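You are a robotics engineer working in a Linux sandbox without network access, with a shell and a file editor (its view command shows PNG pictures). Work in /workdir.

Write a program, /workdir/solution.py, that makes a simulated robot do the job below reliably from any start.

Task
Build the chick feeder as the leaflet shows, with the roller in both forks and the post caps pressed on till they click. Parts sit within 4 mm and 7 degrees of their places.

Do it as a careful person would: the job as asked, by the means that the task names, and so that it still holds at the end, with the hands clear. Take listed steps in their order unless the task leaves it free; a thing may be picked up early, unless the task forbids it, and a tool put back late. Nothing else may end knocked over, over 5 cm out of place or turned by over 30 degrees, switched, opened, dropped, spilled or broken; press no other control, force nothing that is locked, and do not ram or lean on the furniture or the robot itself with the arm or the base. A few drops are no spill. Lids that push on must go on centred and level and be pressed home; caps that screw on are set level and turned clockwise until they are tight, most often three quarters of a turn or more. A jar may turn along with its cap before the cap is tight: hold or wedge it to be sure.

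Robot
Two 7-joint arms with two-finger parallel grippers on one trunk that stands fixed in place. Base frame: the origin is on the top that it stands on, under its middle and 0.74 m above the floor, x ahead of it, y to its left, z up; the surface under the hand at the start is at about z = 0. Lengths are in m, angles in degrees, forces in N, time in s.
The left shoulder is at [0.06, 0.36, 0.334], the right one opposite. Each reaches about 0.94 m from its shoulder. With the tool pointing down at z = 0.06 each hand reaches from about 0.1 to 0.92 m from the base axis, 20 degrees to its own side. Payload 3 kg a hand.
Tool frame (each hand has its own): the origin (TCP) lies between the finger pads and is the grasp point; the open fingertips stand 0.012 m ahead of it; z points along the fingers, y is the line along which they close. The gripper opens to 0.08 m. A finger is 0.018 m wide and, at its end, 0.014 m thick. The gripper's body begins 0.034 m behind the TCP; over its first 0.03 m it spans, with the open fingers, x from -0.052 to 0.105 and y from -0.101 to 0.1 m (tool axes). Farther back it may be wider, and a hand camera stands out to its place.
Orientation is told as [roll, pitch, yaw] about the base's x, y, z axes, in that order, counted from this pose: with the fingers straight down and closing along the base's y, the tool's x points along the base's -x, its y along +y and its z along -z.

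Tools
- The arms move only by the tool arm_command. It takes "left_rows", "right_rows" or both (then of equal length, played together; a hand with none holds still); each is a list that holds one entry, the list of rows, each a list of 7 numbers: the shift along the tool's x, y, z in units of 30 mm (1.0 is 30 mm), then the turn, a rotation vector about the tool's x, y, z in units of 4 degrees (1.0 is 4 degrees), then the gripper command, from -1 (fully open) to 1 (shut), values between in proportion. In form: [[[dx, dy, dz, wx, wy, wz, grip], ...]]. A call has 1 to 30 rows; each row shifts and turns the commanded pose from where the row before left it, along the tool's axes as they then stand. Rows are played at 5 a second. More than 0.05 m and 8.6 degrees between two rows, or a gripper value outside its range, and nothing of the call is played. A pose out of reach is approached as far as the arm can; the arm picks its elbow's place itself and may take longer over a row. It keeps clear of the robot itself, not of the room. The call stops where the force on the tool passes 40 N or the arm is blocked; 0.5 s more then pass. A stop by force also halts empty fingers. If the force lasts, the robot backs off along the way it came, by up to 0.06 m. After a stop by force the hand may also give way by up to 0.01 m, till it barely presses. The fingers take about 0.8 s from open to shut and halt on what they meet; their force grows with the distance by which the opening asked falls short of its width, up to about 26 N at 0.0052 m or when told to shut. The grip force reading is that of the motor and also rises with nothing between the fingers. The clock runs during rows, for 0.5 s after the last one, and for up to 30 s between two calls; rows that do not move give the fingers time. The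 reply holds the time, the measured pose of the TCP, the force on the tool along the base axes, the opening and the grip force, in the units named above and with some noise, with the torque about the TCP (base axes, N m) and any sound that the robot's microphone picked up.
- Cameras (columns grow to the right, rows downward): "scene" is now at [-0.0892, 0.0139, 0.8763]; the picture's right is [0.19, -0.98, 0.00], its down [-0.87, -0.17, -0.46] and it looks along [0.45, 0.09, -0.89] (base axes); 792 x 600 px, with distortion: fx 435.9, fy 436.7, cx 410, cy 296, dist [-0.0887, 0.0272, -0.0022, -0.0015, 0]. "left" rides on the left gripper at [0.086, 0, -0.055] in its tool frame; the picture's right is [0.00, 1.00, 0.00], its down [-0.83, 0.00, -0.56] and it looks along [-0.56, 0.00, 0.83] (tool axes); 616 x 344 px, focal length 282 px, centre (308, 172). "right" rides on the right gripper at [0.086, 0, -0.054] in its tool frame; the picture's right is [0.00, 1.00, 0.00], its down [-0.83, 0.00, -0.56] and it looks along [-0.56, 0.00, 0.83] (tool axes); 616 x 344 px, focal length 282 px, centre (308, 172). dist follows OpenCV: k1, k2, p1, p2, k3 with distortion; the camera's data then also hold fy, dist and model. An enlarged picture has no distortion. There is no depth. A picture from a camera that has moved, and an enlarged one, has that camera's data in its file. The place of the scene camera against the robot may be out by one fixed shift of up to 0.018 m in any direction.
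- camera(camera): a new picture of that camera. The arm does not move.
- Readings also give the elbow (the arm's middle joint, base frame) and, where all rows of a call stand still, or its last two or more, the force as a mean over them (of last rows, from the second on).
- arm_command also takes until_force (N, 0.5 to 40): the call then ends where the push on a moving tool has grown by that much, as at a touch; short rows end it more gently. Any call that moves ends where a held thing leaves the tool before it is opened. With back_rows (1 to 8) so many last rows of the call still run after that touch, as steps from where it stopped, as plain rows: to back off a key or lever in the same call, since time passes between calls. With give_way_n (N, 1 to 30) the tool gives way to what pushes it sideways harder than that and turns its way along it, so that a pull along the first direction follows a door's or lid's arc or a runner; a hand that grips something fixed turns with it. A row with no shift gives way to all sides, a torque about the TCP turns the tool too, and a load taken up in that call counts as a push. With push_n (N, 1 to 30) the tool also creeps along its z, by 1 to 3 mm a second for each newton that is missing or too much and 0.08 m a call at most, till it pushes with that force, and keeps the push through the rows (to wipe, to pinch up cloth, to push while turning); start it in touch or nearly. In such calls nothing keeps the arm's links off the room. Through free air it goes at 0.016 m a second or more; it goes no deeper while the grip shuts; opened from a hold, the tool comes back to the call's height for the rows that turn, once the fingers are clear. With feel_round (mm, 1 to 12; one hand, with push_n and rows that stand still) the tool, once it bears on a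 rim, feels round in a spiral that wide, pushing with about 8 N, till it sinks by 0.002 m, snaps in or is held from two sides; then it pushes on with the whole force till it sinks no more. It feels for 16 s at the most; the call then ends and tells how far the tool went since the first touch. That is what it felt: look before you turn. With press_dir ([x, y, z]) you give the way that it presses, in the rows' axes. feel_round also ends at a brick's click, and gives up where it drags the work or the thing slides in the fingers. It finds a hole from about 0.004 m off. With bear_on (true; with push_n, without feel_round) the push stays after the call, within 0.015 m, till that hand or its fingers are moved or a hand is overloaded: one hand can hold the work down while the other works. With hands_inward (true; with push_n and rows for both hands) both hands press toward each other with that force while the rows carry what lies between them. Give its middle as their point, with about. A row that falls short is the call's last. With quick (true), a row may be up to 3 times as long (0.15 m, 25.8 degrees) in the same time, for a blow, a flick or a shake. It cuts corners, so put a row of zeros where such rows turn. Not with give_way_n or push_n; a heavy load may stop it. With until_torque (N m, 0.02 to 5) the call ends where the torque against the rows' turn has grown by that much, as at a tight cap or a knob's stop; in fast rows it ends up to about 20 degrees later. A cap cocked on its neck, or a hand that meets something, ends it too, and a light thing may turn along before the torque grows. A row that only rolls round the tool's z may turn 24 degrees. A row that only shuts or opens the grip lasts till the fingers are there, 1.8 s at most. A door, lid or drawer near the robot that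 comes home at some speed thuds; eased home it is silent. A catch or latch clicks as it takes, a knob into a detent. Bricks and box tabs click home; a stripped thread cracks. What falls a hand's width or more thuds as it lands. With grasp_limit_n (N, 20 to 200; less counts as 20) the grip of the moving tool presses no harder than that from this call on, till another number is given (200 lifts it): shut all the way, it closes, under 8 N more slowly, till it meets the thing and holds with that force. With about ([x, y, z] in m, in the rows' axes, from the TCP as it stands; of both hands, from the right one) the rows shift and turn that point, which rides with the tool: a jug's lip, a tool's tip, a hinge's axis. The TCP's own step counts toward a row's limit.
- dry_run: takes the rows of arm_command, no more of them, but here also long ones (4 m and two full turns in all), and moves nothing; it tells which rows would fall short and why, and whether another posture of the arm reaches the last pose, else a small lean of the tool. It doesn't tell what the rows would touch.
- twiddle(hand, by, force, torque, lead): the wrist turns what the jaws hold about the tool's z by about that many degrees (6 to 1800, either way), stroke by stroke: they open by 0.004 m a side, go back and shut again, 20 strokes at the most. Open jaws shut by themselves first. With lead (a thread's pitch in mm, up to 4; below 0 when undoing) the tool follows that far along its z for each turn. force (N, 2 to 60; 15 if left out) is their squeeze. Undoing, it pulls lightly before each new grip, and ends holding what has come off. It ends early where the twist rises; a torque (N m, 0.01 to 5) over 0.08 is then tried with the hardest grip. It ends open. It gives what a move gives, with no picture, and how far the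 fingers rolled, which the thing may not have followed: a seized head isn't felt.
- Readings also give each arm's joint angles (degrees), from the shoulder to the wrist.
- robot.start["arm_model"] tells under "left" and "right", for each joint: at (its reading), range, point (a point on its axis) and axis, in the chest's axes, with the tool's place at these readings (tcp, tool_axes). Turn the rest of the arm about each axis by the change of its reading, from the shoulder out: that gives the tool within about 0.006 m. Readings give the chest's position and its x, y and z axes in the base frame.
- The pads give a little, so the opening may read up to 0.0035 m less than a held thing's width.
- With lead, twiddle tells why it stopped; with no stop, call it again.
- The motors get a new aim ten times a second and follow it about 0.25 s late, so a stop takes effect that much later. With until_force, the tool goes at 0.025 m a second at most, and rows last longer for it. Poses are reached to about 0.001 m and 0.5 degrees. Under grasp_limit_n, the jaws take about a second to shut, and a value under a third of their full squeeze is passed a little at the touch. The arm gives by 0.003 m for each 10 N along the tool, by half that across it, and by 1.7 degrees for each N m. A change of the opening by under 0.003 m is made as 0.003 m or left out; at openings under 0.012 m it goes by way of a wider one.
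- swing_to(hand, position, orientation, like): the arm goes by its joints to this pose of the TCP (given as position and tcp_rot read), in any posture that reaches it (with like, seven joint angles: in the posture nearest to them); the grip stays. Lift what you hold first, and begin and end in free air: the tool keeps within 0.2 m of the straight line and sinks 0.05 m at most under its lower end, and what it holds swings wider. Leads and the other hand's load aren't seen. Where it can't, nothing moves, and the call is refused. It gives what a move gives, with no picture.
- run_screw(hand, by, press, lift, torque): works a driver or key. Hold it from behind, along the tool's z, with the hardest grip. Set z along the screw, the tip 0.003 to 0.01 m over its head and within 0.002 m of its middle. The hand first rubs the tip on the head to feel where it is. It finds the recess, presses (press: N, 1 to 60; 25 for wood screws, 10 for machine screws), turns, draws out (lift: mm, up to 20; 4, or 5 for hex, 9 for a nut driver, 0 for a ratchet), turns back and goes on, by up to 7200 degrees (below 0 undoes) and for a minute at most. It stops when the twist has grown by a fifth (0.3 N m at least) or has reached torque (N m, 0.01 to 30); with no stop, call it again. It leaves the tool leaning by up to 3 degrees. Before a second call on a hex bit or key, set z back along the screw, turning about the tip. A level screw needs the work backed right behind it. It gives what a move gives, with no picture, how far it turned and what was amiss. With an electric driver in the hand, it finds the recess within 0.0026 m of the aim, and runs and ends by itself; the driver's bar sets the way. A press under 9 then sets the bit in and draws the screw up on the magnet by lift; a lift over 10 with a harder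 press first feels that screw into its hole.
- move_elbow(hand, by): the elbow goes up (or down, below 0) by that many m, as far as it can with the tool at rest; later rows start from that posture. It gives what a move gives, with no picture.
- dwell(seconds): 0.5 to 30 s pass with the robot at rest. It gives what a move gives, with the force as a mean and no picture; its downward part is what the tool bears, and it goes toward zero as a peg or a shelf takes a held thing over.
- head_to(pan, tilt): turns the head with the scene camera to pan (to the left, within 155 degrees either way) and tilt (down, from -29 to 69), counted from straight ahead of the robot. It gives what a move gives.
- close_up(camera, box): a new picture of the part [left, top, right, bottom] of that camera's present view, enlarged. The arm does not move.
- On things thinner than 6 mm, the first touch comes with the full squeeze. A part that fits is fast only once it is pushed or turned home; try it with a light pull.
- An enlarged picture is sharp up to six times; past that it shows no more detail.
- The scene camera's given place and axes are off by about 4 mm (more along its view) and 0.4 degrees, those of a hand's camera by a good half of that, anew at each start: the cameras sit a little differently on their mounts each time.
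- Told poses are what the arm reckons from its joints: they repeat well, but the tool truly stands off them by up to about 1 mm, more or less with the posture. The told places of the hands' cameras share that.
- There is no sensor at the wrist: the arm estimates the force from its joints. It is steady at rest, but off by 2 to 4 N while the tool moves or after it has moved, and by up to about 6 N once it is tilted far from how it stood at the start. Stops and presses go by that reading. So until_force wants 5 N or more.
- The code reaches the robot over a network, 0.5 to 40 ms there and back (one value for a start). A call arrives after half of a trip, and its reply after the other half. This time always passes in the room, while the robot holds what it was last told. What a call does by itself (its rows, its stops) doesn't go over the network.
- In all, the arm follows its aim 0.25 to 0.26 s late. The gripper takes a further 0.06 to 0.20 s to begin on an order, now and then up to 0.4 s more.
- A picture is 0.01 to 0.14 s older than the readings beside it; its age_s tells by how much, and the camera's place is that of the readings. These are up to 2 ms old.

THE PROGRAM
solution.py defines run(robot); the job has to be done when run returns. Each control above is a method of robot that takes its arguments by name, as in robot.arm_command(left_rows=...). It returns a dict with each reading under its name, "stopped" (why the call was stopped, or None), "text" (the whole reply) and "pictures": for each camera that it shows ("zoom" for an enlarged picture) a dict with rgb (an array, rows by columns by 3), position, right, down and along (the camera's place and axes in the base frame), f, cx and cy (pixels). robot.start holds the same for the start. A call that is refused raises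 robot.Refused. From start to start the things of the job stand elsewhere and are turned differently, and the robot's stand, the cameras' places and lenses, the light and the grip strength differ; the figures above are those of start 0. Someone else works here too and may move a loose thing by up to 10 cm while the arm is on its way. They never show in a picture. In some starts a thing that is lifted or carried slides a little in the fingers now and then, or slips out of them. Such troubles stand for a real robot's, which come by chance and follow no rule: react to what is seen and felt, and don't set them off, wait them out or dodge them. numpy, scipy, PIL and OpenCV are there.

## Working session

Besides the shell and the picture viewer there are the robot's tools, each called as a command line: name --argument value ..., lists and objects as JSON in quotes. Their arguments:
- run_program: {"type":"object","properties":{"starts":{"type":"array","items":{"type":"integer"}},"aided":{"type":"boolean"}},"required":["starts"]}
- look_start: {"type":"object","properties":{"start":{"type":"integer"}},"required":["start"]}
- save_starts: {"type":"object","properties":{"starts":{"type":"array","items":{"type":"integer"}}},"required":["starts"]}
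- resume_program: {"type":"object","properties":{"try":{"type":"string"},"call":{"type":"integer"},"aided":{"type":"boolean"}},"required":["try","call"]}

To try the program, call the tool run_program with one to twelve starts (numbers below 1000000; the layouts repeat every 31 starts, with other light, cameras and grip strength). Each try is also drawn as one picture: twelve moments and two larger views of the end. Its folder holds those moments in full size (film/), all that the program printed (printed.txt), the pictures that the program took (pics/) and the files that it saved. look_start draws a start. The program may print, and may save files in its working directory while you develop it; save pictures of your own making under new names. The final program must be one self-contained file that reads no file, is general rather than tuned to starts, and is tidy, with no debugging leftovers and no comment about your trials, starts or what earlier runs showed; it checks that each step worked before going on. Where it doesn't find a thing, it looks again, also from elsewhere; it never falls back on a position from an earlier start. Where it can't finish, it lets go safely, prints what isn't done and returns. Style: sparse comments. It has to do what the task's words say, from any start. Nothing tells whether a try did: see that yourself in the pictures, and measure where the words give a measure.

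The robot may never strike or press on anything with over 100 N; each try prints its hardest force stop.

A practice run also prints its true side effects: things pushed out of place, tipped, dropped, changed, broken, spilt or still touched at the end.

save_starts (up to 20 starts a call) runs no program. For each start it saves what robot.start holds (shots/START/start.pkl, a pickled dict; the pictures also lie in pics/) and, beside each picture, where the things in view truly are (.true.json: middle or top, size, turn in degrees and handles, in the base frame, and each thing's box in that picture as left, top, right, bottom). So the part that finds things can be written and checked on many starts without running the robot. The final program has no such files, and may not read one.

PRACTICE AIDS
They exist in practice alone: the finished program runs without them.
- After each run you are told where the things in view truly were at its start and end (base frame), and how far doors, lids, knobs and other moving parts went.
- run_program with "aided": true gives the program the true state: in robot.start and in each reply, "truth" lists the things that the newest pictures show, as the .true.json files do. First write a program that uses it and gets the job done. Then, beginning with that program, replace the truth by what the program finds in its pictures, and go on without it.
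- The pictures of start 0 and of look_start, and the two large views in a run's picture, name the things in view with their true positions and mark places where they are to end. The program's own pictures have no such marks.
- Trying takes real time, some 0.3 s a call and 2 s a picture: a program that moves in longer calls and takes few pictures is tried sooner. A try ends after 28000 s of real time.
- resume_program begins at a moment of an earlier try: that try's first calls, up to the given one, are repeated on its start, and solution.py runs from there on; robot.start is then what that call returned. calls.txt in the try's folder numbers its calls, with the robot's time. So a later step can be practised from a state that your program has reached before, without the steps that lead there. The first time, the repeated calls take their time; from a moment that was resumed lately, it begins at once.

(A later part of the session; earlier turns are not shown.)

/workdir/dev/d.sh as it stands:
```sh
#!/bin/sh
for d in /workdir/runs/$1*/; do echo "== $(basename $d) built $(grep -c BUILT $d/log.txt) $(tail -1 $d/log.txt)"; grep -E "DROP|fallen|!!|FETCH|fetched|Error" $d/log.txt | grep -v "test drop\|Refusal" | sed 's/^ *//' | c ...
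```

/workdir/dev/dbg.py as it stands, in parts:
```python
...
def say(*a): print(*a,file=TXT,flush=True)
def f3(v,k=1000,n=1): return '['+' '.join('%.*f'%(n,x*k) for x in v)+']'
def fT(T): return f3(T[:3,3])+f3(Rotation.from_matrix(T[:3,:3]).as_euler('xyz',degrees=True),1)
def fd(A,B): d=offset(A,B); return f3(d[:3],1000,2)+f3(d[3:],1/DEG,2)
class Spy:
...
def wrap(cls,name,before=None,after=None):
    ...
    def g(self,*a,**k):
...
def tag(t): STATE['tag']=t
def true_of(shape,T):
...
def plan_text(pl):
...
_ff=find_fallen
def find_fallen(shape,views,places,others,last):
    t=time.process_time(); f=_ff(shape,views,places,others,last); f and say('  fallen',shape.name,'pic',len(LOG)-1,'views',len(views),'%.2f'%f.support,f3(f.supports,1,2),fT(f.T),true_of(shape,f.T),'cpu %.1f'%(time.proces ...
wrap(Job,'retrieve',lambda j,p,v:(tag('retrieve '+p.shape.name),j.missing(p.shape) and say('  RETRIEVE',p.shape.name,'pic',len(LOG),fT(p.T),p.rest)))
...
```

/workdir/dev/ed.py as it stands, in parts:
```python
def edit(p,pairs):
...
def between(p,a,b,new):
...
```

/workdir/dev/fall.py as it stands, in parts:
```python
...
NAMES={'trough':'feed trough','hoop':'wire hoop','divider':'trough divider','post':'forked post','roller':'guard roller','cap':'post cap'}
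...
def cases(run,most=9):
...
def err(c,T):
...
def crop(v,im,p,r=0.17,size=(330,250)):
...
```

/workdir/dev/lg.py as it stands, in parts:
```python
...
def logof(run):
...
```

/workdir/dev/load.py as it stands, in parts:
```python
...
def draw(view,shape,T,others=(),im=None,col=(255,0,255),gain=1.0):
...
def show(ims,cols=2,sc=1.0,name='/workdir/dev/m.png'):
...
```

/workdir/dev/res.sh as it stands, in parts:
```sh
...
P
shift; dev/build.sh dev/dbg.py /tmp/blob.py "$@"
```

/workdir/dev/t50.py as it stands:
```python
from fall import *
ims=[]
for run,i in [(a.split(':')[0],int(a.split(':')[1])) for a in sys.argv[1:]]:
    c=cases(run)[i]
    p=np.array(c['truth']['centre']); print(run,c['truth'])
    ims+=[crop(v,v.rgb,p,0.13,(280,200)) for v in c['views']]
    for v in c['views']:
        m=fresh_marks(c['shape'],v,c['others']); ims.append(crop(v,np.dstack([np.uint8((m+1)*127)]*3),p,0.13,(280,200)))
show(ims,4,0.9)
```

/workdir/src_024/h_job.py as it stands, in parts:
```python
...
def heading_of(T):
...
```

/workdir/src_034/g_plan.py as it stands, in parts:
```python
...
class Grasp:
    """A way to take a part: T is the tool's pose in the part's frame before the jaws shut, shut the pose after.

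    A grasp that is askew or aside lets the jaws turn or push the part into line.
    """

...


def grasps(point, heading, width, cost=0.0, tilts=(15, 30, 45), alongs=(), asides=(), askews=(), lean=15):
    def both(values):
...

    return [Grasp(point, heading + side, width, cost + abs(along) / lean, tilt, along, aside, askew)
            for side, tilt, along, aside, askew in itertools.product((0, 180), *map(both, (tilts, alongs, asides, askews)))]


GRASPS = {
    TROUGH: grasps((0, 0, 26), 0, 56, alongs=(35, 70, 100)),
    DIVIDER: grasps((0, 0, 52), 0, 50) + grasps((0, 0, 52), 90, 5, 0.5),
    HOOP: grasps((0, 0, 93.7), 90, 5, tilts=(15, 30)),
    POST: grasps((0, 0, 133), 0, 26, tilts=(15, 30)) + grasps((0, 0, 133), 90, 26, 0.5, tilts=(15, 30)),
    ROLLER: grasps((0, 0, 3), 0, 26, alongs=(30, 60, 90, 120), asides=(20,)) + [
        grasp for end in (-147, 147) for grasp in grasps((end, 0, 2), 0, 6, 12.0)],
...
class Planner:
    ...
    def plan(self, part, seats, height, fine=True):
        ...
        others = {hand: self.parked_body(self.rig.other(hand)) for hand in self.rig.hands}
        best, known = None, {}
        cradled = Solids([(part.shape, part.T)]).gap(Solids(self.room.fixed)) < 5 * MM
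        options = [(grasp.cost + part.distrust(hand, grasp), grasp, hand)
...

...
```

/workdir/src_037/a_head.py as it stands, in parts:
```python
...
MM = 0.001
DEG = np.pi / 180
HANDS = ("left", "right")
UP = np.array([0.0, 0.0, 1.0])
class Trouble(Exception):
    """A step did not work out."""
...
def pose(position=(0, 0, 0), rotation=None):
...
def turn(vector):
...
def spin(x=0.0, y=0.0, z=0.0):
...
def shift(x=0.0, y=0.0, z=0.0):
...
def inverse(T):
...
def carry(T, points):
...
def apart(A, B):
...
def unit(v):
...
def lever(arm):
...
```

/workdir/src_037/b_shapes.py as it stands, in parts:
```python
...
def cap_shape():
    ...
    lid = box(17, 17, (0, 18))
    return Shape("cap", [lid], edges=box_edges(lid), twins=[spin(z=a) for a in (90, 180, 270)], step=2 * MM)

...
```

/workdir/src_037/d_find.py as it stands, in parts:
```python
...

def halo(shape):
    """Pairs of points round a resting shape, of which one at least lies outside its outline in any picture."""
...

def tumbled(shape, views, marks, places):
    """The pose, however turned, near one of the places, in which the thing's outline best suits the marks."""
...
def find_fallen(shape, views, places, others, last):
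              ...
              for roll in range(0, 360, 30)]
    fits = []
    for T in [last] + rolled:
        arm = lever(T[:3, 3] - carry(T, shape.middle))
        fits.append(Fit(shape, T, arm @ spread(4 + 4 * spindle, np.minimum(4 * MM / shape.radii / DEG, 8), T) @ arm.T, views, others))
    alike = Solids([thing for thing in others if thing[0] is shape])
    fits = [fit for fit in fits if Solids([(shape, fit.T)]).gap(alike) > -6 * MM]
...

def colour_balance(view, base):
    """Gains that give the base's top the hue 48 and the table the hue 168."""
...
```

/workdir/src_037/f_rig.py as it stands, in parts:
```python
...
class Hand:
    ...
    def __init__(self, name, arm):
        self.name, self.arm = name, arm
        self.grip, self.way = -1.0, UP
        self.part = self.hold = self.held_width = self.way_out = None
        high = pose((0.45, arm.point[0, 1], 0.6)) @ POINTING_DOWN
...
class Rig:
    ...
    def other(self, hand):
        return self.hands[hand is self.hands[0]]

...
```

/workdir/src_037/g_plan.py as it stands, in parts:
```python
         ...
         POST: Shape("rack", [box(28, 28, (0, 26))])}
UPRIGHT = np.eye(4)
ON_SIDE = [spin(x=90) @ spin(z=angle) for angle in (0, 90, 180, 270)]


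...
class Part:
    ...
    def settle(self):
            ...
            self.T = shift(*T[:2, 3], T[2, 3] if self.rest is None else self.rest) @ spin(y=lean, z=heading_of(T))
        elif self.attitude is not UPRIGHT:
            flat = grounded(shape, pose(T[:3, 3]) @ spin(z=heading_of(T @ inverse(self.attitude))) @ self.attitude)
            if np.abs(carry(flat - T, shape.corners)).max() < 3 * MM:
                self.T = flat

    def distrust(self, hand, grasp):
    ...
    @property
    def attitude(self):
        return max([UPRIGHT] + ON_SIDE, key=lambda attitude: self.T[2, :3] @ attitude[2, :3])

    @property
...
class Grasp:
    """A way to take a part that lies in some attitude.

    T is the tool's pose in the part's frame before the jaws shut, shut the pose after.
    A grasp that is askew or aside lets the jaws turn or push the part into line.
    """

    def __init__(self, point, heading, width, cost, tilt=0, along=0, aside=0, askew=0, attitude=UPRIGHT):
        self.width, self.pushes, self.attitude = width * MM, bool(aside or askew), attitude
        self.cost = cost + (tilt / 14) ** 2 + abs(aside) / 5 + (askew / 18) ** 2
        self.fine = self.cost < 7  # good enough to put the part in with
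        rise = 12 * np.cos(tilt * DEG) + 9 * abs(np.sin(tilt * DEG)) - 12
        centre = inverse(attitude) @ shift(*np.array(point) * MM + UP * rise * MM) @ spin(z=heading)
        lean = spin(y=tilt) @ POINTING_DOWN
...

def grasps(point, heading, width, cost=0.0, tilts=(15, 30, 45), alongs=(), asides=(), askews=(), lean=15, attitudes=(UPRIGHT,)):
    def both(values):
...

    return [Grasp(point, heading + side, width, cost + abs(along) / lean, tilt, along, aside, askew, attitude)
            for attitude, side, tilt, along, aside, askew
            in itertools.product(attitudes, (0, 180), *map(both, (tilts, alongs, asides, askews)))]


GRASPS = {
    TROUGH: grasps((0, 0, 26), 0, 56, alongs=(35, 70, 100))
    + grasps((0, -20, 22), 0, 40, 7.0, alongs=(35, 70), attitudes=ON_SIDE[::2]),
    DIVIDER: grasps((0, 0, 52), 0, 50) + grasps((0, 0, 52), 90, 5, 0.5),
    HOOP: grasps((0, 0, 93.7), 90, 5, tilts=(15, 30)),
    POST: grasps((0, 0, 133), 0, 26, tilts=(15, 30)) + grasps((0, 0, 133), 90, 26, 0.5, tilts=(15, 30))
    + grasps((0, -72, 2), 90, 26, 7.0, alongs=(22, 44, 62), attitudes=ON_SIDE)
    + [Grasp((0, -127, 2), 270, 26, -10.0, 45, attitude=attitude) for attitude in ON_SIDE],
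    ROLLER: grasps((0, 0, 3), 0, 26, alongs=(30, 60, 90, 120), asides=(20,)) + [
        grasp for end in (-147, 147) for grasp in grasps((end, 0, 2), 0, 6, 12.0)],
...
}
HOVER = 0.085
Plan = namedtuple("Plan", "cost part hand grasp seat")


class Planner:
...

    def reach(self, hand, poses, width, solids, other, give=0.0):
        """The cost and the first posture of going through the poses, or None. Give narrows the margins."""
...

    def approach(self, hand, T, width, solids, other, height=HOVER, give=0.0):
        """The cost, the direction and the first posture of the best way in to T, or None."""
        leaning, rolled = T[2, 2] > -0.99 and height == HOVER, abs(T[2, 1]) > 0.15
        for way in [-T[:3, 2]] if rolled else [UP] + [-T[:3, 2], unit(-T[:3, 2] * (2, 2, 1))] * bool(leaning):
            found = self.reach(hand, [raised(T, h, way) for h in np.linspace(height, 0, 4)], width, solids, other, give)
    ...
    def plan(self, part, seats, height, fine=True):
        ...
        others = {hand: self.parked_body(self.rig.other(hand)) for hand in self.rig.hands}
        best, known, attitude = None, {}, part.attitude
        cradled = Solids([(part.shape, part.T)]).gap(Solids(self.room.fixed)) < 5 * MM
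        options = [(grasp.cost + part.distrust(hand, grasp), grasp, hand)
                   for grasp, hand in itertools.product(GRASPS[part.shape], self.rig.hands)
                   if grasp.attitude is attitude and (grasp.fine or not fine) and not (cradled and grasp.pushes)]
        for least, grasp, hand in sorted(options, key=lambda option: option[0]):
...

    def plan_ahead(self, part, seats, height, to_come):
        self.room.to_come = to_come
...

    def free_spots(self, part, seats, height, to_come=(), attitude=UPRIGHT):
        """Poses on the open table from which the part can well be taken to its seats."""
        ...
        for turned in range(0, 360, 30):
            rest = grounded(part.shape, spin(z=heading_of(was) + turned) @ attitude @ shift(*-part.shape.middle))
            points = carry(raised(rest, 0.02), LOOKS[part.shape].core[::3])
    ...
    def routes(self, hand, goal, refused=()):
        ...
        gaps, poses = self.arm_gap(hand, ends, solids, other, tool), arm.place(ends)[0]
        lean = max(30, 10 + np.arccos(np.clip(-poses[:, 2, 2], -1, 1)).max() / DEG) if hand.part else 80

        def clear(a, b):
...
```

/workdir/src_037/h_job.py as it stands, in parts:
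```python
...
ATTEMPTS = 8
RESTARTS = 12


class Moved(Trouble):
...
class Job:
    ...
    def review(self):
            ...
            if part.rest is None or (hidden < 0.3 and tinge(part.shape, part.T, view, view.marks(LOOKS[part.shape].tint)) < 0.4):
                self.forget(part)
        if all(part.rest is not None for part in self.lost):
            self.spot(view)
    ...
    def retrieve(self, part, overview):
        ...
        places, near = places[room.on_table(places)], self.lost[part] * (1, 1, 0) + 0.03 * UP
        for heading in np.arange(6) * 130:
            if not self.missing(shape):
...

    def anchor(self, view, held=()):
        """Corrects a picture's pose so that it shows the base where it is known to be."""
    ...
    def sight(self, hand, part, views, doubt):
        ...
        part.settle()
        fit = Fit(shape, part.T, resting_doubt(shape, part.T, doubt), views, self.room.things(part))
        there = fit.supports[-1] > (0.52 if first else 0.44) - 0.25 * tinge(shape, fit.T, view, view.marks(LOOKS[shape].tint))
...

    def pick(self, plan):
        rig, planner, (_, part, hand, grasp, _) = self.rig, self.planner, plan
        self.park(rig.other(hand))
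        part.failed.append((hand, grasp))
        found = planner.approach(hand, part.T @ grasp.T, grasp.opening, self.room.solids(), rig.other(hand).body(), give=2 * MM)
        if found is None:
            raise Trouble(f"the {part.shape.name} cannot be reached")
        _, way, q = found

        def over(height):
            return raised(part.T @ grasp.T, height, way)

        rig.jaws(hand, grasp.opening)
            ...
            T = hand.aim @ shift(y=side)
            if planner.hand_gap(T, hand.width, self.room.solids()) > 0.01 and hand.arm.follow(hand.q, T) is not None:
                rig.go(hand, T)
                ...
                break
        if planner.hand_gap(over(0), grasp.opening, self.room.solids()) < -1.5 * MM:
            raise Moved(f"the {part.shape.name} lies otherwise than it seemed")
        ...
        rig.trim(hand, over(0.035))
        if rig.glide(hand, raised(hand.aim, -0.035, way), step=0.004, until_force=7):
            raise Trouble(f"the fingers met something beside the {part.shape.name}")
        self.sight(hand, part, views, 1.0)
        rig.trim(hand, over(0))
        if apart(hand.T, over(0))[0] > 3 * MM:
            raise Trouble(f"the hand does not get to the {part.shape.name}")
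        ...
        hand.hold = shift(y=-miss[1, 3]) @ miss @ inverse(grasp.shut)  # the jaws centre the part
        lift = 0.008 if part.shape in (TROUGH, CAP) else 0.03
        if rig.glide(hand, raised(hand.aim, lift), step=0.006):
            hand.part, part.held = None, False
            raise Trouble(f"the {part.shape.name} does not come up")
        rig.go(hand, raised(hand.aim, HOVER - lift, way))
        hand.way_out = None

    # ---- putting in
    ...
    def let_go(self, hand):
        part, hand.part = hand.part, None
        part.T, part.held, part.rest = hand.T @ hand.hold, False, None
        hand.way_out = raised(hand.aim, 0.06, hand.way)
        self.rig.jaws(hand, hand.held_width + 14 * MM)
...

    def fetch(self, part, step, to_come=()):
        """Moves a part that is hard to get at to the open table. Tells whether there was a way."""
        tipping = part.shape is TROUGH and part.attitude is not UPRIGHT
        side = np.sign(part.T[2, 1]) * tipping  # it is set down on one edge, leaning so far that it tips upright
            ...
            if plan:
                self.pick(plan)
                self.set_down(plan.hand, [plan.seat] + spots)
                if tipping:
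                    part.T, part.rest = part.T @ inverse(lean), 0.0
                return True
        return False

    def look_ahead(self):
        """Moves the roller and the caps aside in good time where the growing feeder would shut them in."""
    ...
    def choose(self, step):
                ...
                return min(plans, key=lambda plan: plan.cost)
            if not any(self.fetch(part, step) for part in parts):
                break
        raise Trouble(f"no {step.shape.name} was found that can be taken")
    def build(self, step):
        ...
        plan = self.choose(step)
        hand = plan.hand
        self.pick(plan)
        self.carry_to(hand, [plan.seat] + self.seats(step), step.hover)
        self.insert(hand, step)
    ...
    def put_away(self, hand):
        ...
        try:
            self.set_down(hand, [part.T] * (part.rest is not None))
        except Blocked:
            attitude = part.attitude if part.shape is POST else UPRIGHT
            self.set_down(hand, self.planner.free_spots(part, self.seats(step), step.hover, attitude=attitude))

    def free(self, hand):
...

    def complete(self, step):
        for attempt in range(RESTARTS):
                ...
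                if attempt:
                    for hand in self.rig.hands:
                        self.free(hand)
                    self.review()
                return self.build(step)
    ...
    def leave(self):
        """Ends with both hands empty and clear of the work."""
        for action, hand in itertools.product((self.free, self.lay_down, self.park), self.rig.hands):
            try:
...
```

View /workdir/dev/m.png

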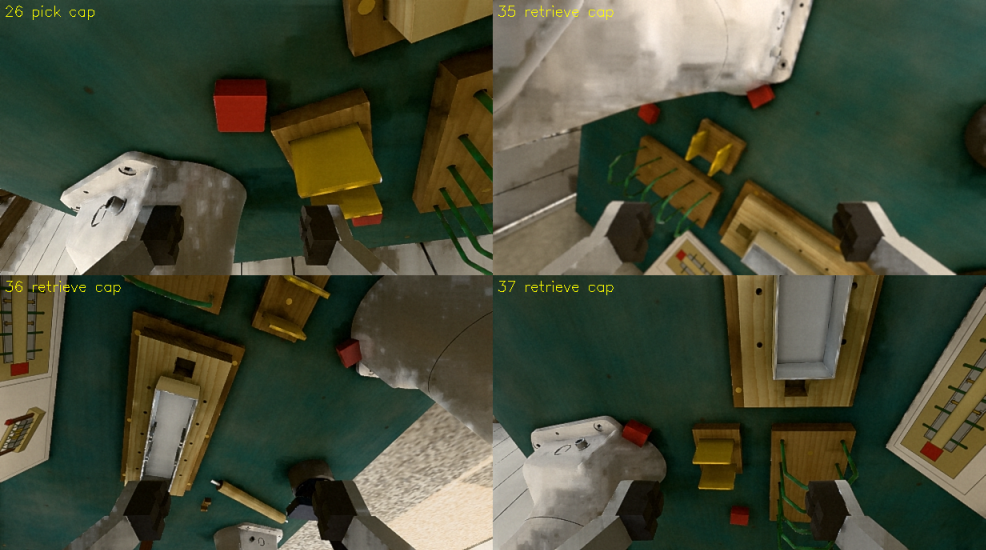

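```bash
cd /workdir && for r in 027 029 032 033 034 038; do for d in runs/${r}_*/; do grep -H -B1 "!! Dropped" $d/log.txt | grep -v "^--" | sed 's#runs/##; s#//log.txt##' | cut -c1-95 | paste - - | sed 's/stopped.*-\?[0-9]\{3\}_start[0-9]*:/ /' | cut -c1-170; done; done; echo; for r in 027 029 032 033 034 038; do grep -H "!! Moved" runs/${r}_*/log.txt | sed 's#runs/##; s#/log.txt##' | uniq | awk '{print $1,$5}' | tr '\n' ' '; done
```

```text
027_start3-  #405 t=463 arm_c r {} [169.3 181.7 51.2] F [1.5, -1.9, -0.1] w 0.0    !! Dropped the roller slipped out of the fingers
027_start7-  #302 t=340 arm_c l {} [376.0 530.1 172.0] F [-0.3, -0.7, 0.0] w 0.0    !! Dropped the post slipped out of the fingers
032_start25-  #368 t=462 arm_c l {} [374.2 504.3 222.3] F [0.5, -0.6, -1.3] w 0.0    !! Dropped the post slipped out of the fingers
033_start82-  #409 t=520 arm_c r {} [375.1 404.4 167.1] F [2.2, 0.5, -1.8] w 0.0    !! Dropped the post slipped out of the fingers
034_start70-  #79 t=141 swing r {} [276.0 86.5 129.8] F [-0.9, -1.3, 0.6] w 0.0135    !! Dropped the trough slipped out of the fingers
034_start75-  #313 t=439 arm_c l {} [374.6 105.4 165.8] F [2.3, -1.2, -0.4] w 0.0    !! Dropped the post slipped out of the fingers
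034_start78-  #48 t=124 swing l {} [319.7 -64.9 149.0] F [-1.9, 0.8, 1.6] w 0.0022    !! Dropped the trough slipped out of the fingers
038_start100-  #444 t=514 arm_c l {} [198.2 -212.9 102.1] F [-0.8, -0.2, 2.1] w 0.0    !! Dropped the cap slipped out of the fingers
038_start101-  #156 t=216 swing r {} [392.3 -24.2 174.8] F [0.8, 0.4, 0.1] w 0.0    !! Dropped the hoop slipped out of the fingers
038_start110-  #332 t=400 arm_c r {} [373.9 306.0 165.8] F [-1.1, 0.6, -1.4] w 0.0    !! Dropped the post slipped out of the fingers

027_start3: trough 027_start3: hoop 027_start4: hoop 027_start7: cap 027_start9: cap 029_start15: cap 029_start16: hoop 032_start22: divider 032_start27: hoop 032_start29: divider 033_start62: cap 033_start65: divider 033_start66: cap 033_start81: cap 034_start70: trough 034_start71: cap 038_start101: hoop 038_start102: cap 038_start109: cap 
```

```bash
cd /workdir/dev && python t50.py 038_start101:0
```

```text
038_start101 {'name': 'wire hoop', 'centre': [0.302, 0.13, 0.022], 'size': [0.005, 0.089, 0.096], 'yaw': 155.0, 'tilt': 90, 'foot_top_z': [-0.001, 0.044]}
```

View /workdir/dev/m.png

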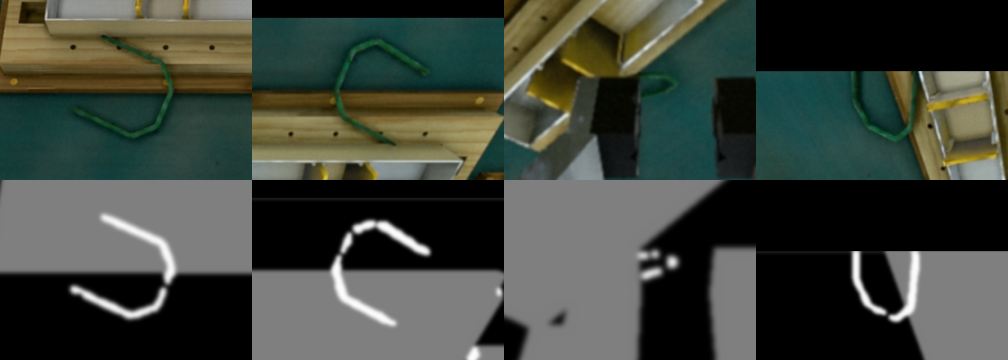

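```bash
cd /workdir && cp -r src src_038 && cat > /tmp/e3.py <<'EOF'
import sys; sys.path.insert(0,'/workdir/dev')
from ed import *
edit('src/g_plan.py',[
('''UPRIGHT = np.eye(4)
ON_SIDE = [spin(x=90) @ spin(z=angle) for angle in (0, 90, 180, 270)]
''',''),
('''        elif self.attitude is not UPRIGHT:
            flat = grounded(shape, pose(T[:3, 3]) @ spin(z=heading_of(T @ inverse(self.attitude))) @ self.attitude)
            if np.abs(carry(flat - T, shape.corners)).max() < 3 * MM:
                self.T = flat
''','''        elif not self.upright:
            normal = max([*T[:3, :3].T, *-T[:3, :3].T], key=lambda axis: axis[2])
            flat = grounded(shape, pose(self.middle, turn(np.cross(normal, UP)) @ T[:3, :3]) @ shift(*-shape.middle))
            if np.abs(carry(flat - T, shape.corners)).max() < 3 * MM:
                self.T = flat

    def doubt(self, mm):
        anyhow = self.rest is None and self.shape is not ROLLER
        return (tumbled_doubt if anyhow else resting_doubt)(self.shape, self.T, mm)
'''),
('''    def attitude(self):
        return max([UPRIGHT] + ON_SIDE, key=lambda attitude: self.T[2, :3] @ attitude[2, :3])
''','''    def upright(self):
        return self.T[2, 2] > 0.8
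'''),
('''    """A way to take a part that lies in some attitude.

    T is the tool's pose in the part's frame before the jaws shut, shut the pose after.
''','''    """A way to take a part: T is the tool's pose in the part's frame before the jaws shut, shut the pose after.

'''),
('''askew=0, attitude=UPRIGHT):
        self.width, self.pushes, self.attitude = width * MM, bool(aside or askew), attitude
''','''askew=0, frame=np.eye(4)):
        self.width, self.pushes = width * MM, bool(aside or askew)
'''),
('centre = inverse(attitude) @ shift','centre = frame @ shift'),
('askews=(), lean=15, attitudes=(UPRIGHT,)):','askews=(), lean=15):'),
('''tilt, along, aside, askew, attitude)
            for attitude, side, tilt, along, aside, askew
            in itertools.product(attitudes, (0, 180), *map(both, (tilts, alongs, asides, askews)))]
''','''tilt, along, aside, askew)
            for side, tilt, along, aside, askew in itertools.product((0, 180), *map(both, (tilts, alongs, asides, askews)))]


def pinches(shape, spots, axes):
    return [(spot, np.eye(3)[axis], 2 * shape.half[axis] / MM) for spot in spots for axis in axes]
'''),
('''alongs=(35, 70, 100))
    + grasps((0, -20, 22), 0, 40, 7.0, alongs=(35, 70), attitudes=ON_SIDE[::2]),
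''','''alongs=(35, 70, 100)),
'''),
('''0.5, tilts=(15, 30))
    + grasps((0, -72, 2), 90, 26, 7.0, alongs=(22, 44, 62), attitudes=ON_SIDE)
    + [Grasp((0, -127, 2), 270, 26, -10.0, 45, attitude=attitude) for attitude in ON_SIDE],
''','''0.5, tilts=(15, 30)),
'''),
('''HOVER = 0.085
Plan = namedtuple("Plan", "cost part hand grasp seat")
''','''PINCHES = {  # for parts that have fallen: a point, the line of the jaws or else of the wire, the width in mm
    TROUGH: pinches(TROUGH, grid((-80, -45, 0, 45, 80), 0, 20), (1, 2)),
    DIVIDER: pinches(DIVIDER, grid(0, 0, (10, 20, 38, 48)), (0, 1)) + pinches(DIVIDER, grid(0, (-15, 0, 15), 29), (0, 2)),
    HOOP: [(spot, unit(b - a), 5) for a, b, _ in HOOP.rods for spot in along(a, b, 24 * MM)],
    POST: pinches(POST, grid(0, 0, (10, 30, 50, 72, 95)), (0, 1)),
    ROLLER: [],
    CAP: pinches(CAP, grid(0, 0, 9), (0, 1)),
}
HOVER = 0.085
Plan = namedtuple("Plan", "cost part hand grasp seat then", defaults=[None])
'''),
('''    def reach(self, hand, poses''','''    def surroundings(self, other):
        """The solids and the balls to keep clear of. The other hand may be approached if it holds out a part."""
        if not other.part:
            return self.room.solids(), other.body()
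        offered = hand_at(other.T, other.width) + [(other.part.shape, other.part.T)]
        balls = other.arm.place(other.q[None])[1][0], other.arm.radius
        return Solids(self.room.bounds + self.room.things() + offered), balls

    def reach(self, hand, poses'''),
('''        leaning, rolled = T[2, 2] > -0.99 and height == HOVER, abs(T[2, 1]) > 0.15
        for way in [-T[:3, 2]] if rolled else''','''        leaning, lengthwise = T[2, 2] > -0.99 and height == HOVER, abs(T[2, 1]) > 0.15 or T[2, 3] > MEETING[0][2] - 0.05
        for way in [-T[:3, 2]] if lengthwise else'''),
('''HOVER = 0.085
''','''HOVER = 0.085
MEETING = (0.35, -0.12, 0.26), (0.55, 0.12, 0.36)  # the space in which a part changes hands
'''),
('''        best, known, attitude = None, {}, part.attitude
''','''        best, known = None, {}
'''),
('if grasp.attitude is attitude and (grasp.fine','if part.upright and (grasp.fine'),
('''    def plan_ahead(self''','''    def deepest(self, part, solids):
        """Grasps of a part that lies anyhow, each as deep as there is room for."""
        for spot, line, width in PINCHES[part.shape]:
            line = part.T[:3, :3] @ line
            y = unit(np.cross(UP, line)) if part.shape is HOOP else line
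            x = unit(np.cross(y, UP))
            frame = inverse(part.T) @ pose(carry(part.T, spot), np.column_stack([x, y, np.cross(x, y)]))
            for heading, tilt in itertools.product((0, 180), range(-45, 46, 15)) if abs(y[2]) < 0.6 else ():
                options = (Grasp((0, 0, up), heading, width, up / 4, tilt, frame=frame) for up in (0, 3, 6, 8, 10, 11.2, 12))
                yield from itertools.islice((g for g in options if self.hand_gap(part.T @ g.T, g.opening, solids) > 0), 1)

    def meeting(self, giver, grasp):
        """The cost, the pose and the posture in which the giver best holds out its part to be taken by that grasp."""
        taker, noise, found = self.rig.other(giver), np.random.default_rng(0), []
        solids, parked, side = self.room.solids(giver.part), self.parked_body(taker), np.sign(giver.arm.point[0, 1])
        turns = Rotation.from_quat(noise.normal(size=(2000, 4))).as_matrix()
        handy = turns[..., 2] @ (0.3, -side, -0.7) + turns @ (giver.hold @ grasp.T)[:3, 2] @ (0.3, side, -0.7)
        posed = copy.copy(giver)
        posed.part = copy.copy(giver.part)
        for rotation in turns[np.argsort(-handy)[:50]]:
            posed.T = pose(noise.uniform(*MEETING), rotation)
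            offer = self.reach(giver, [posed.T @ shift(z=-back) for back in (0, 0.03, 0.06)], giver.width, solids, parked)
            if offer and len(found) < 6:
                posed.q, posed.part.T = offer[1], posed.T @ giver.hold
                take = self.approach(taker, posed.part.T @ grasp.T, grasp.opening, *self.surroundings(posed))
                if take:
                    found.append((offer[0] + take[0], posed.T, posed.q))
        return min(found, key=lambda option: option[0], default=None)

    def relay(self, part, seats, height):
        """A plan in which one hand picks up a fallen part and the other takes it over to put it in, or None."""
        around, there, found = self.room.solids(), self.room.solids(part), []
        givings, takings = [], {}
        for hand, grasp in itertools.product(self.rig.hands, self.deepest(part, around)):
            way = self.approach(hand, part.T @ grasp.T, grasp.opening, around, self.parked_body(self.rig.other(hand)))
            givings += [Plan(way[0] + grasp.cost + part.distrust(hand, grasp), part, hand, grasp, None)] if way else []
        for hand, grasp, seat in itertools.product(self.rig.hands, GRASPS[part.shape], seats):
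            if givings and grasp.cost < 5 and not grasp.pushes:
                way = self.approach(hand, seat @ grasp.shut, grasp.width + 12 * MM, there,
                                    self.parked_body(self.rig.other(hand)), height)
                takings.setdefault((hand, grasp), []).extend([Plan(way[0] + grasp.cost, part, hand, grasp, seat)] if way else [])
        pairs = [(giving, min(plans, key=lambda plan: plan.cost)) for giving in givings for (hand, _), plans in takings.items()
                 if plans and hand is not giving.hand]
        tried = 0
        for giving, taking in sorted(pairs, key=lambda pair: pair[0].cost + pair[1].cost):
            gap = min(Solids(hand_at(a.T @ shift(z=-back), a.opening)).gap(Solids(hand_at(b.T, b.width)))
                      for a, b in itertools.permutations((giving.grasp, taking.grasp)) for back in (0, 0.015, 0.04))
            if gap > 4 * MM and tried < 12 and len(found) < 4:
                tried += 1
                giver = copy.copy(giving.hand)
                giver.part, giver.hold, giver.width = part, inverse(giving.grasp.T), giving.grasp.width
                meeting = self.meeting(giver, taking.grasp)
                if meeting:
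                    cost = giving.cost + taking.cost + meeting[0] + 100 * max(0, 0.02 - gap)
                    found.append(giving._replace(cost=cost, then=taking))
        return min(found, key=lambda plan: plan.cost, default=None)

    def plan_ahead(self'''),
('''to_come=(), attitude=UPRIGHT):''','''to_come=()):'''),
('''+ turned) @ attitude @ shift''','''+ turned) @ shift'''),
('''        lean = max(30, 10 + np.arccos(np.clip(-poses[:, 2, 2], -1, 1)).max() / DEG) if hand.part else 80
''','''        lean = max(30 if hand.part else 80, 10 + np.arccos(np.clip(-poses[:, 2, 2], -1, 1)).max() / DEG)
'''),
])
edit('src/f_rig.py',[
('''        return self.hands[hand is self.hands[0]]''','''        return self.hands[hand.name == HANDS[0]]'''),
('''        self.grip, self.way = -1.0, UP
''','''        self.grip, self.way, self.homes = -1.0, UP, []
'''),
])
edit('src/d_find.py',[
('''def halo(shape):''','''def tumbled_doubt(shape, T, mm):
    """The same for a thing that lies anyhow."""
    arm = lever(T[:3, 3] - carry(T, shape.middle))
    return arm @ spread(mm, np.minimum(np.min(mm) * MM / shape.radii / DEG, 8), T) @ arm.T


def halo(shape):'''),
('''    fits = []
    for T in [last] + rolled:
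        arm = lever(T[:3, 3] - carry(T, shape.middle))
        fits.append(Fit(shape, T, arm @ spread(4 + 4 * spindle, np.minimum(4 * MM / shape.radii / DEG, 8), T) @ arm.T, views, others))
''','''    fits = [Fit(shape, T, tumbled_doubt(shape, T, 4 + 4 * spindle), views, others) for T in [last] + rolled]
'''),
])
edit('src/h_job.py',[
('''resting_doubt(shape, part.T, doubt), views''','''part.doubt(doubt), views'''),
('''            self.forget(part)
            raise Moved(f"the {shape.name} has been moved")''','''            if not part.held:
                self.forget(part)
            raise Moved(f"the {shape.name} has been moved")'''),
('''    def pick(self, plan):
        rig, planner, (_, part, hand, grasp, _) = self.rig, self.planner, plan
        self.park(rig.other(hand))
        part.failed.append((hand, grasp))
        found = planner.approach(hand, part.T @ grasp.T, grasp.opening, self.room.solids(), rig.other(hand).body(), give=2 * MM)
        if found is None:
            raise Trouble(f"the {part.shape.name} cannot be reached")
        _, way, q = found

        def over(height):
            return raised(part.T @ grasp.T, height, way)
''','''    def grip(self, plan):
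        """Brings the open jaws round the part, looking as they go, and shuts them."""
        rig, planner, part, hand, grasp = self.rig, self.planner, plan.part, plan.hand, plan.grasp
        part.failed.append((hand, grasp))
        found = planner.approach(hand, part.T @ grasp.T, grasp.opening, *planner.surroundings(rig.other(hand)), give=2 * MM)
        if found is None:
            raise Trouble(f"the {part.shape.name} cannot be reached")
        _, hand.way, q = found

        def over(height):
            return raised(part.T @ grasp.T, height, hand.way)

        def room_at(T):
            return planner.hand_gap(T, grasp.opening, planner.surroundings(rig.other(hand))[0])
'''),
('''planner.hand_gap(T, hand.width, self.room.solids()) > 0.01''','''room_at(T) > 0.01'''),
('''        if planner.hand_gap(over(0), grasp.opening, self.room.solids()) < -1.5 * MM:''','''        if room_at(over(1.5 * MM * bool(plan.then))) < -1.5 * MM:'''),
('''raised(hand.aim, -0.035, way)''','''raised(hand.aim, -0.035, hand.way)'''),
('''        rig.trim(hand, over(0))
        if apart(hand.T, over(0))[0] > 3 * MM:''','''        depth = 1.2 * MM * bool(plan.then)  # the tips skim what a fallen part lies on
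        rig.trim(hand, over(-depth))
        if apart(hand.T, over(-depth))[0] > 3 * MM:'''),
('''        lift = 0.008 if part.shape in (TROUGH, CAP) else 0.03
''','''
    def pick(self, plan):
        rig, part, hand = self.rig, plan.part, plan.hand
        self.park(rig.other(hand))
        self.grip(plan)
        hand.homes = [part.T]
        lift = 0.008 if part.shape in (TROUGH, CAP) else 0.03
'''),
('''        rig.go(hand, raised(hand.aim, HOVER - lift, way))
        hand.way_out = None
''','''        rig.go(hand, raised(hand.aim, HOVER - lift, hand.way))
        hand.way_out = None

    def hand_over(self, giver, plan):
        meeting = self.planner.meeting(giver, plan.grasp)
        if meeting is None:
            raise Blocked(f"the {plan.part.shape.name} cannot be passed to the other hand")
        self.travel(giver, *meeting[1:])
        plan.part.T, giver.way = giver.T @ giver.hold, -giver.T[:3, 2]
        self.grip(plan)
        plan.hand.homes, plan.hand.way_out = [], None
        self.let_go(giver)
        self.park(giver)
'''),
('''hand.T @ hand.hold, False, None
''','''hand.T @ hand.hold, self.rig.other(hand).part is part, None
'''),
('''        hand = plan.hand
        self.pick(plan)
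''','''        self.pick(plan)
        if plan.then:
            self.hand_over(plan.hand, plan.then)
            plan = plan.then
        hand = plan.hand
'''),
('''            self.set_down(hand, [part.T] * (part.rest is not None))
        except Blocked:
            attitude = part.attitude if part.shape is POST else UPRIGHT
            self.set_down(hand, self.planner.free_spots(part, self.seats(step), step.hover, attitude=attitude))
''','''            self.set_down(hand, hand.homes)
        except Blocked:
            self.set_down(hand, self.planner.free_spots(part, self.seats(step), step.hover))
'''),
('''            if not any(self.fetch(part, step) for part in parts):
''','''            for part in parts:
                plan = part.rest is None and self.planner.relay(part, self.seats(step), step.hover)
                if plan:
                    return plan
            if not any(self.fetch(part, step) for part in parts):
'''),
('''                    for hand in self.rig.hands:
                        self.free(hand)
''','''                    for hand in self.by_load():
                        self.free(hand)
'''),
('''(self.free, self.lay_down, self.park), self.rig.hands)''','''(self.free, self.lay_down, self.park), self.by_load())'''),
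('''    def complete(self, step):''','''    def by_load(self):
        return sorted(self.rig.hands, key=lambda hand: hand.part is not None)

    def complete(self, step):'''),
])
between('src/h_job.py','''        tipping = part.shape''','''    def look_ahead''','''        spots = self.planner.free_spots(part, self.seats(step), step.hover, to_come) if part.upright else []
        plan = self.planner.plan(part, spots, 0.04, fine=False)
        if plan:
            self.pick(plan)
            self.set_down(plan.hand, [plan.seat] + spots)
        return bool(plan)

''')
EOF
cat dev/ed.py; python /tmp/e3.py; grep -n "def fetch" -A12 src/h_job.py
```

```text
def edit(p,pairs):
    p='/workdir/'+p; s=open(p).read()
    for a,b in pairs:
        assert s.count(a)==1,(p,s.count(a),a)
        s=s.replace(a,b)
    open(p,'w').write(s)
def between(p,a,b,new):
    p='/workdir/'+p; s=open(p).read(); i=s.index(a); j=s.index(b,i) if b else len(s)
    open(p,'w').write(s[:i]+new+s[j:])
508:    def fetch(self, part, step, to_come=()):
509-        """Moves a part that is hard to get at to the open table. Tells whether there was a way."""
510-        spots = self.planner.free_spots(part, self.seats(step), step.hover, to_come) if part.upright else []
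511-        plan = self.planner.plan(part, spots, 0.04, fine=False)
512-        if plan:
513-            self.pick(plan)
514-            self.set_down(plan.hand, [plan.seat] + spots)
515-        return bool(plan)
516-
517-    def look_ahead(self):
518-        """Moves the roller and the caps aside in good time where the growing feeder would shut them in."""
519-        for shape in (ROLLER, CAP):
520-            index = [step.shape for step in self.steps].index(shape)
```

```bash
cd /workdir && cat > /tmp/e4.py <<'EOF'
import sys; sys.path.insert(0,'/workdir/dev')
from ed import *
edit('src/g_plan.py',[
('''height=HOVER, give=0.0):
        """The cost, the direction''','''height=HOVER, give=0.0, lengthwise=False):
        """The cost, the direction'''),
('''        leaning, lengthwise = T[2, 2] > -0.99 and height == HOVER, abs(T[2, 1]) > 0.15 or T[2, 3] > MEETING[0][2] - 0.05
        for way in [-T[:3, 2]] if lengthwise else''','''        leaning, rolled = T[2, 2] > -0.99 and height == HOVER, abs(T[2, 1]) > 0.15
        for way in [-T[:3, 2]] if lengthwise or rolled else'''),
('''*self.surroundings(posed))''','''*self.surroundings(posed), lengthwise=True)'''),
])
edit('src/h_job.py',[
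('''        found = planner.approach(hand, part.T @ grasp.T, grasp.opening, *planner.surroundings(rig.other(hand)), give=2 * MM)
''','''        found = planner.approach(hand, part.T @ grasp.T, grasp.opening, *planner.surroundings(rig.other(hand)),
                                 give=2 * MM, lengthwise=part.held)
'''),
('''        part.failed.append((hand, grasp))
''','''        depth = SKIM * bool(plan.then)
        part.failed.append((hand, grasp))
'''),
('''over(1.5 * MM * bool(plan.then))''','''over(depth)'''),
('''        depth = 1.2 * MM * bool(plan.then)  # the tips skim what a fallen part lies on
''',''),
('''RESTARTS = 12
''','''RESTARTS = 12
SKIM = 1.2 * MM  # round a fallen part the fingertips go this much deeper than planned, down to what it lies on
'''),
('''        hand.homes = [part.T]
''','''        hand.homes = [raised(part.T, 2 * SKIM * bool(plan.then))]
'''),
('''        part = hand.part
        step = next(''','''        part = hand.part
        self.park(self.rig.other(hand))
        step = next('''),
])
between('src/h_job.py','''        for heading in np.arange(6) * 130:''','''    def anchor''','''        for heading in np.arange(7) * 130:
            if not self.missing(shape):
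                return
            views += filter(None, [self.peek(self.rig.hands, near + grid((-40, 40), (-40, 40), 20), 0.3, [heading])])
            if part.rest is not None:
                self.spot(views[-1])
            if not self.missing(shape):
                return
            rough, score = tumbled(shape, views, places, room.things())
            if score > 0.3:
                near = carry(rough, shape.middle)
            fit = len(views) > 3 and find_fallen(shape, views, [part.T, *rolled_over(shape, rough)], room.things())
            if fit and fit.support > 0.45 and (fit.supports > 0.35).sum() > 2:
                room.parts.append(Part(shape, fit.T, None))
                room.parts[-1].failed = part.failed

''')
between('src/d_find.py','def tumbled(shape','def colour_balance','''def tumbled(shape, views, places, others):
    """The pose, however turned, at one of the places, in which the thing best suits the marks of its tint, and how well."""
    def votes(points):
        return np.mean([view.read(image, points) for view, image in zip(views, marks)], axis=0)

    marks, noise, count = [fresh_marks(shape, view, others) for view in views], np.random.default_rng(0), 3000
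    core = np.vstack([along(a, b, 9 * MM) for a, b, _ in HOOP.rods]) if shape is HOOP else LOOKS[shape].core
    centre = np.where(np.ptp(core, axis=0) > 0, shape.middle, core[0])
    core = (2 * core - core.min(0) - core.max(0)) / np.maximum(np.ptp(core, axis=0), MM)
    points = np.vstack([core * (shape.half - 3 * MM), core[np.abs(core).max(1) > 0.99] * (shape.half + 5 * MM)])
    weights = np.where(np.arange(len(points)) < len(core), 1, -0.5) / len(core)
    turns = Rotation.from_quat(noise.normal(size=(count, 4))).as_matrix()
    middles = np.resize(places[np.argsort(-votes(places))[:150]], (count, 3))
    middles -= (turns @ points[noise.integers(len(core), size=count), :, None])[..., 0]
    for stride in np.geomspace(0.02, 0.001, 16):
        scores = votes(middles[:, None] + points @ turns.transpose(0, 2, 1)) @ weights
        best = np.resize(np.argsort(-scores)[:100], count)
        change = noise.normal(size=(count, 6)) * np.linspace(0, stride, count)[:, None]
        middles, turns = middles[best] + change[:, :3], turns[best] @ turn(change[:, 3:] / shape.radii)
    if shape is TROUGH and turns[0, 2, 2] < 0:
        turns[0] = turns[0] * (1, -1, -1)
    return pose(middles[0], turns[0]) @ shift(*-centre), votes(middles[0] + points[:len(core)] @ turns[0].T).mean()


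def rolled_over(shape, T):
    """Poses that give much the same outline as T."""
    spindle, _, thin = np.eye(3)[np.argsort(-shape.half)]
    return [T @ pose(shape.middle, turn(spindle * roll * DEG) @ turn(thin * np.pi * (roll >= 180))) @ shift(*-shape.middle)
            for roll in range(0, 360, 30)]


def find_fallen(shape, views, starts, others):
    """The best fit of a thing that lies anyhow, from pictures taken on several sides, or None."""
    alike = Solids([thing for thing in others if thing[0] is shape])
    fits = [Fit(shape, T, tumbled_doubt(shape, T, 4 + 4 * np.eye(3)[shape.half.argmax()]), views, others) for T in starts]
    fits = [fit for fit in fits if Solids([(shape, fit.T)]).gap(alike) > -6 * MM]
    return max(fits, key=lambda fit: (fit.support - 0.2) * fit.extent * (4 + fit.T[2, 2]), default=None)


''')
edit('src/b_shapes.py',[
('''    return Shape("cap", [lid], edges=box_edges(lid), twins=[spin(z=a) for a in (90, 180, 270)], step=2 * MM)''',
'''    edges = box_edges(lid) + rectangle(13.4, 13.4, 0)
    return Shape("cap", [lid], edges=edges, twins=[spin(z=a) for a in (90, 180, 270)], step=2 * MM)'''),
])
edit('dev/dbg.py',[
('''def find_fallen(shape,views,places,others,last):
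    t=time.process_time(); f=_ff(shape,views,places,others,last);''','''_tu=tumbled
def tumbled(shape,views,*a):
    T,s=_tu(shape,views,*a); say('  tumbled',len(views),'%.2f'%s,fT(T),true_of(shape,T)); return T,s
wrap(Job,'hand_over',lambda j,g,pl:(tag('over '+pl.part.shape.name),say('#%d t=%.0f OVER'%(j.rig.robot.n,j.rig.robot.t),plan_text(pl))),lambda j,r,g,pl:say('  handed over',f3([pl.hand.width]),'hold vs nominal',fd(inverse(pl.grasp.shut),pl.hand.hold)))
wrap(Planner,'relay',lambda *a:STATE.update(cpu=time.process_time()),lambda p,r,*a:say('  relay',r and '%.1f'%r.cost,'cpu %.1f'%(time.process_time()-STATE['cpu'])))
def find_fallen(shape,views,*a):
    t=time.process_time(); f=_ff(shape,views,*a);'''),
])
EOF
python /tmp/e4.py; cat > dev/t52.py <<'EOF'
from fall import *
import time
for run in sys.argv[1:]:
    for c in cases(run,int(os.environ.get('MOST',9))):
        shape,views,others,j=c['shape'],c['views'],c['others'],c['job']; t=time.time()
        if os.environ.get('SH') and shape.name not in os.environ['SH']: continue
        sc=[tumbled(shape,views[:k],c['places'],others) for k in (2,len(views))]
        f=find_fallen(shape,views,[c['last'],*rolled_over(shape,sc[-1][0])],others); print(run,shape.name,['%.2f %.0f'%(s,np.linalg.norm(carry(T,shape.middle)-c['truth']['centre'])*1000) for T,s in sc],'%.2f'%f.support,np.round(f.supports,2),err(c,f.T),'%.1fs'%(time.time()-t))
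        if os.environ.get('NOPLAN'): continue
        part=Part(shape,f.T,None); j.room.parts.append(part); step=next(s for s in j.steps if s.shape is shape and not s.part); t=time.time()
        for h in j.rig.hands: h.T,h.q=h.park; h.part=None
        def show_(pl): return '%s %.1f %s'%(pl.hand.name,pl.cost,fmt(pl.grasp.T@POINTING_DOWN))
        pl=j.planner.plan(part,j.seats(step),step.hover) or j.planner.relay(part,j.seats(step),step.hover)
        print('    ',pl and show_(pl),pl and pl.then and show_(pl.then),'%.1fs'%(time.time()-t))
EOF
cd dev; MOST=1 timeout 570 python t52.py 038_start101 037_start14 037_start12 037_start10 037_start11 037_start13 037_start9 036_start1 036_start2 036_start5 036_start7 2>&1 | grep -v Warn
```

```text
038_start101 hoop ['0.86 2', '0.26 8'] 0.33 [0.29 0.37 0.47 0.29] err [ 4.4 -4.4 -8.1] tilt 50/90 2.6s
     right 11.1 [ 6.82 41.37 43.54] [ 0.   80.22  3.14] left 1.2 [ 0.    0.   95.62] [  0. -15.  90.] 6.8s
037_start14 post ['0.75 2', '0.73 1'] 0.75 [0.73 0.81 0.74 0.73] err [ 0.4  0.1 -0.2] tilt 100/100 4.3s
     left 4.3 [ 0.  0. 72.] [-180.     79.99 -180.  ] right 0.1 [  0.   0. 133.] [ 0. -0.  0.] 7.1s
037_start12 post ['0.83 386', '0.63 3'] 0.53 [0.55 0.45 0.52 0.58] err [ 0.7 -0.2  0.5] tilt 78/102 4.6s
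     left 4.9 [-0.  0. 10.] [  0.   -77.87  -0.  ] right 0.1 [  0.   0. 133.] [ 0. -0.  0.] 9.6s
037_start10 post ['0.89 5', '0.86 5'] 0.62 [0.59 0.62 0.63 0.65] err [ 0.  -0.8 -0.2] tilt 90/90 4.0s
     None None 0.1s
037_start11 post ['0.94 12', '0.80 2'] 0.59 [0.44 0.69 0.75 0.53] err [-1.1  0.4  1. ] tilt 90/90 4.0s
     left 7.0 [ 0.    9.92 95.  ] [  0. -75. -90.] right 1.7 [  0.     0.   134.92] [  0. -15.  90.] 5.6s
037_start13 post ['0.93 2', '0.57 1'] 0.66 [0.58 0.91 0.67 0.64] err [ 0.  -0.  -0.7] tilt 90/90 3.7s
     None None 0.2s
037_start9 post ['0.92 4', '0.62 3'] 0.63 [0.53 0.77 0.65 0.58] err [-0.1  1.   0.4] tilt 101/101 4.2s
     right 2.1 [-0.  0. 10.] [-180.     78.76    0.  ] left 0.1 [  0.   0. 133.] [ 0. -0.  0.] 5.6s
036_start1 trough ['0.94 14', '0.87 8'] 0.75 [0.7  0.71 0.9  0.74] err [ 0.5  0.3 -0. ] tilt 90/90 3.9s
     right 4.1 [80.  3. 20.] [  90.    0. -180.] left 0.0 [ 0.  0. 26.] [ 0. -0.  0.] 10.1s
036_start2 trough ['0.93 23', '0.86 3'] 0.73 [0.66 0.67 0.85 0.81] err [ 0.2 -0.3 -0.6] tilt 90/90 5.1s
     left 5.1 [80.  3. 20.] [  90.    0. -180.] right 0.1 [ 0.  0. 26.] [ 0. -0.  0.] 9.9s
036_start5 trough ['0.97 6', '0.93 3'] 0.63 [0.51 0.59 0.66 0.75] err [ 0.3 -0.4 -1.3] tilt 13/13 4.1s
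     right 1.8 [ 0.  0. 26.] [  0.  -0. 180.] None 0.6s
036_start7 trough ['0.94 30', '0.75 2'] 0.71 [0.65 0.67 0.8  0.81] err [ 0.3  0.3 -0.9] tilt 90/90 4.5s
     right 4.1 [80.  3. 20.] [ 90.   0. 180.] left 0.0 [ 0.  0. 26.] [ 0. -0.  0.] 9.3s
```

```bash
cd /workdir/dev && cat > t54.py <<'EOF'
from fall import *
L=logof(sys.argv[1]); name=NAMES[sys.argv[2]]; last=None
for k,e in enumerate(L):
    xs=[(x['centre'],x['yaw'],x['tilt']) for x in e['truth'] or [] if x['name']==name and x['tilt']>20]
    if xs and xs!=last: print(k,e['call'],e['cam'],e['tag'],xs); last=xs
EOF
python t54.py 038_start101 hoop | head -30
```

```text
57 158 scene review [([0.302, 0.13, 0.022], 155.0, 90)]
115 315 left measure hoop [([0.302, 0.13, 0.022], 154.0, 90)]
117 323 left measure hoop [([0.309, 0.114, 0.024], 164.0, 90)]
```

```bash
cd /workdir/dev && cat > t55.py <<'EOF'
from fall import *
c=cases('038_start101',1)[0]; V=c['views']; O=c['others']
ims=[]
for k in (2,3,4):
    T,s=tumbled(HOOP,V[:k],c['places'],O); print(k,s,fmt(T))
    if k==2: T2=T
core=np.vstack([along(a, b, 9 * MM) for a, b, _ in HOOP.rods])
print([v.read(fresh_marks(HOOP,v,O),carry(T2,core)).mean() for v in V])
f=Fit(HOOP,T2,tumbled_doubt(HOOP,T2,4),V,O); print(f.support,f.supports,fmt(f.T),err(c,f.T))
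for v in V: ims.append(crop(v,draw(v,HOOP,f.T,O),np.array(c['truth']['centre']),0.1,(280,200)))
show(ims,4,0.9)
EOF
python t55.py
```

```text
2 0.8625514 [322.95 173.07  22.09] [-94.02 -64.43 157.91]
3 0.5836639 [322.23 172.4   20.15] [-88.24 -63.94 153.33]
4 0.26408494 [274.11 151.42 -12.32] [ -2.19 -53.75 139.68]
[np.float32(0.8037547), np.float32(0.8510091), np.float32(-0.013810917), np.float32(0.64202064)]
0.6017218381238457 [0.709 0.675 0.378 0.53 ] [322.26 174.02  23.56] [-91.   -62.16 155.71] err [-0.5 -0.1  1.2] tilt 90/90
```

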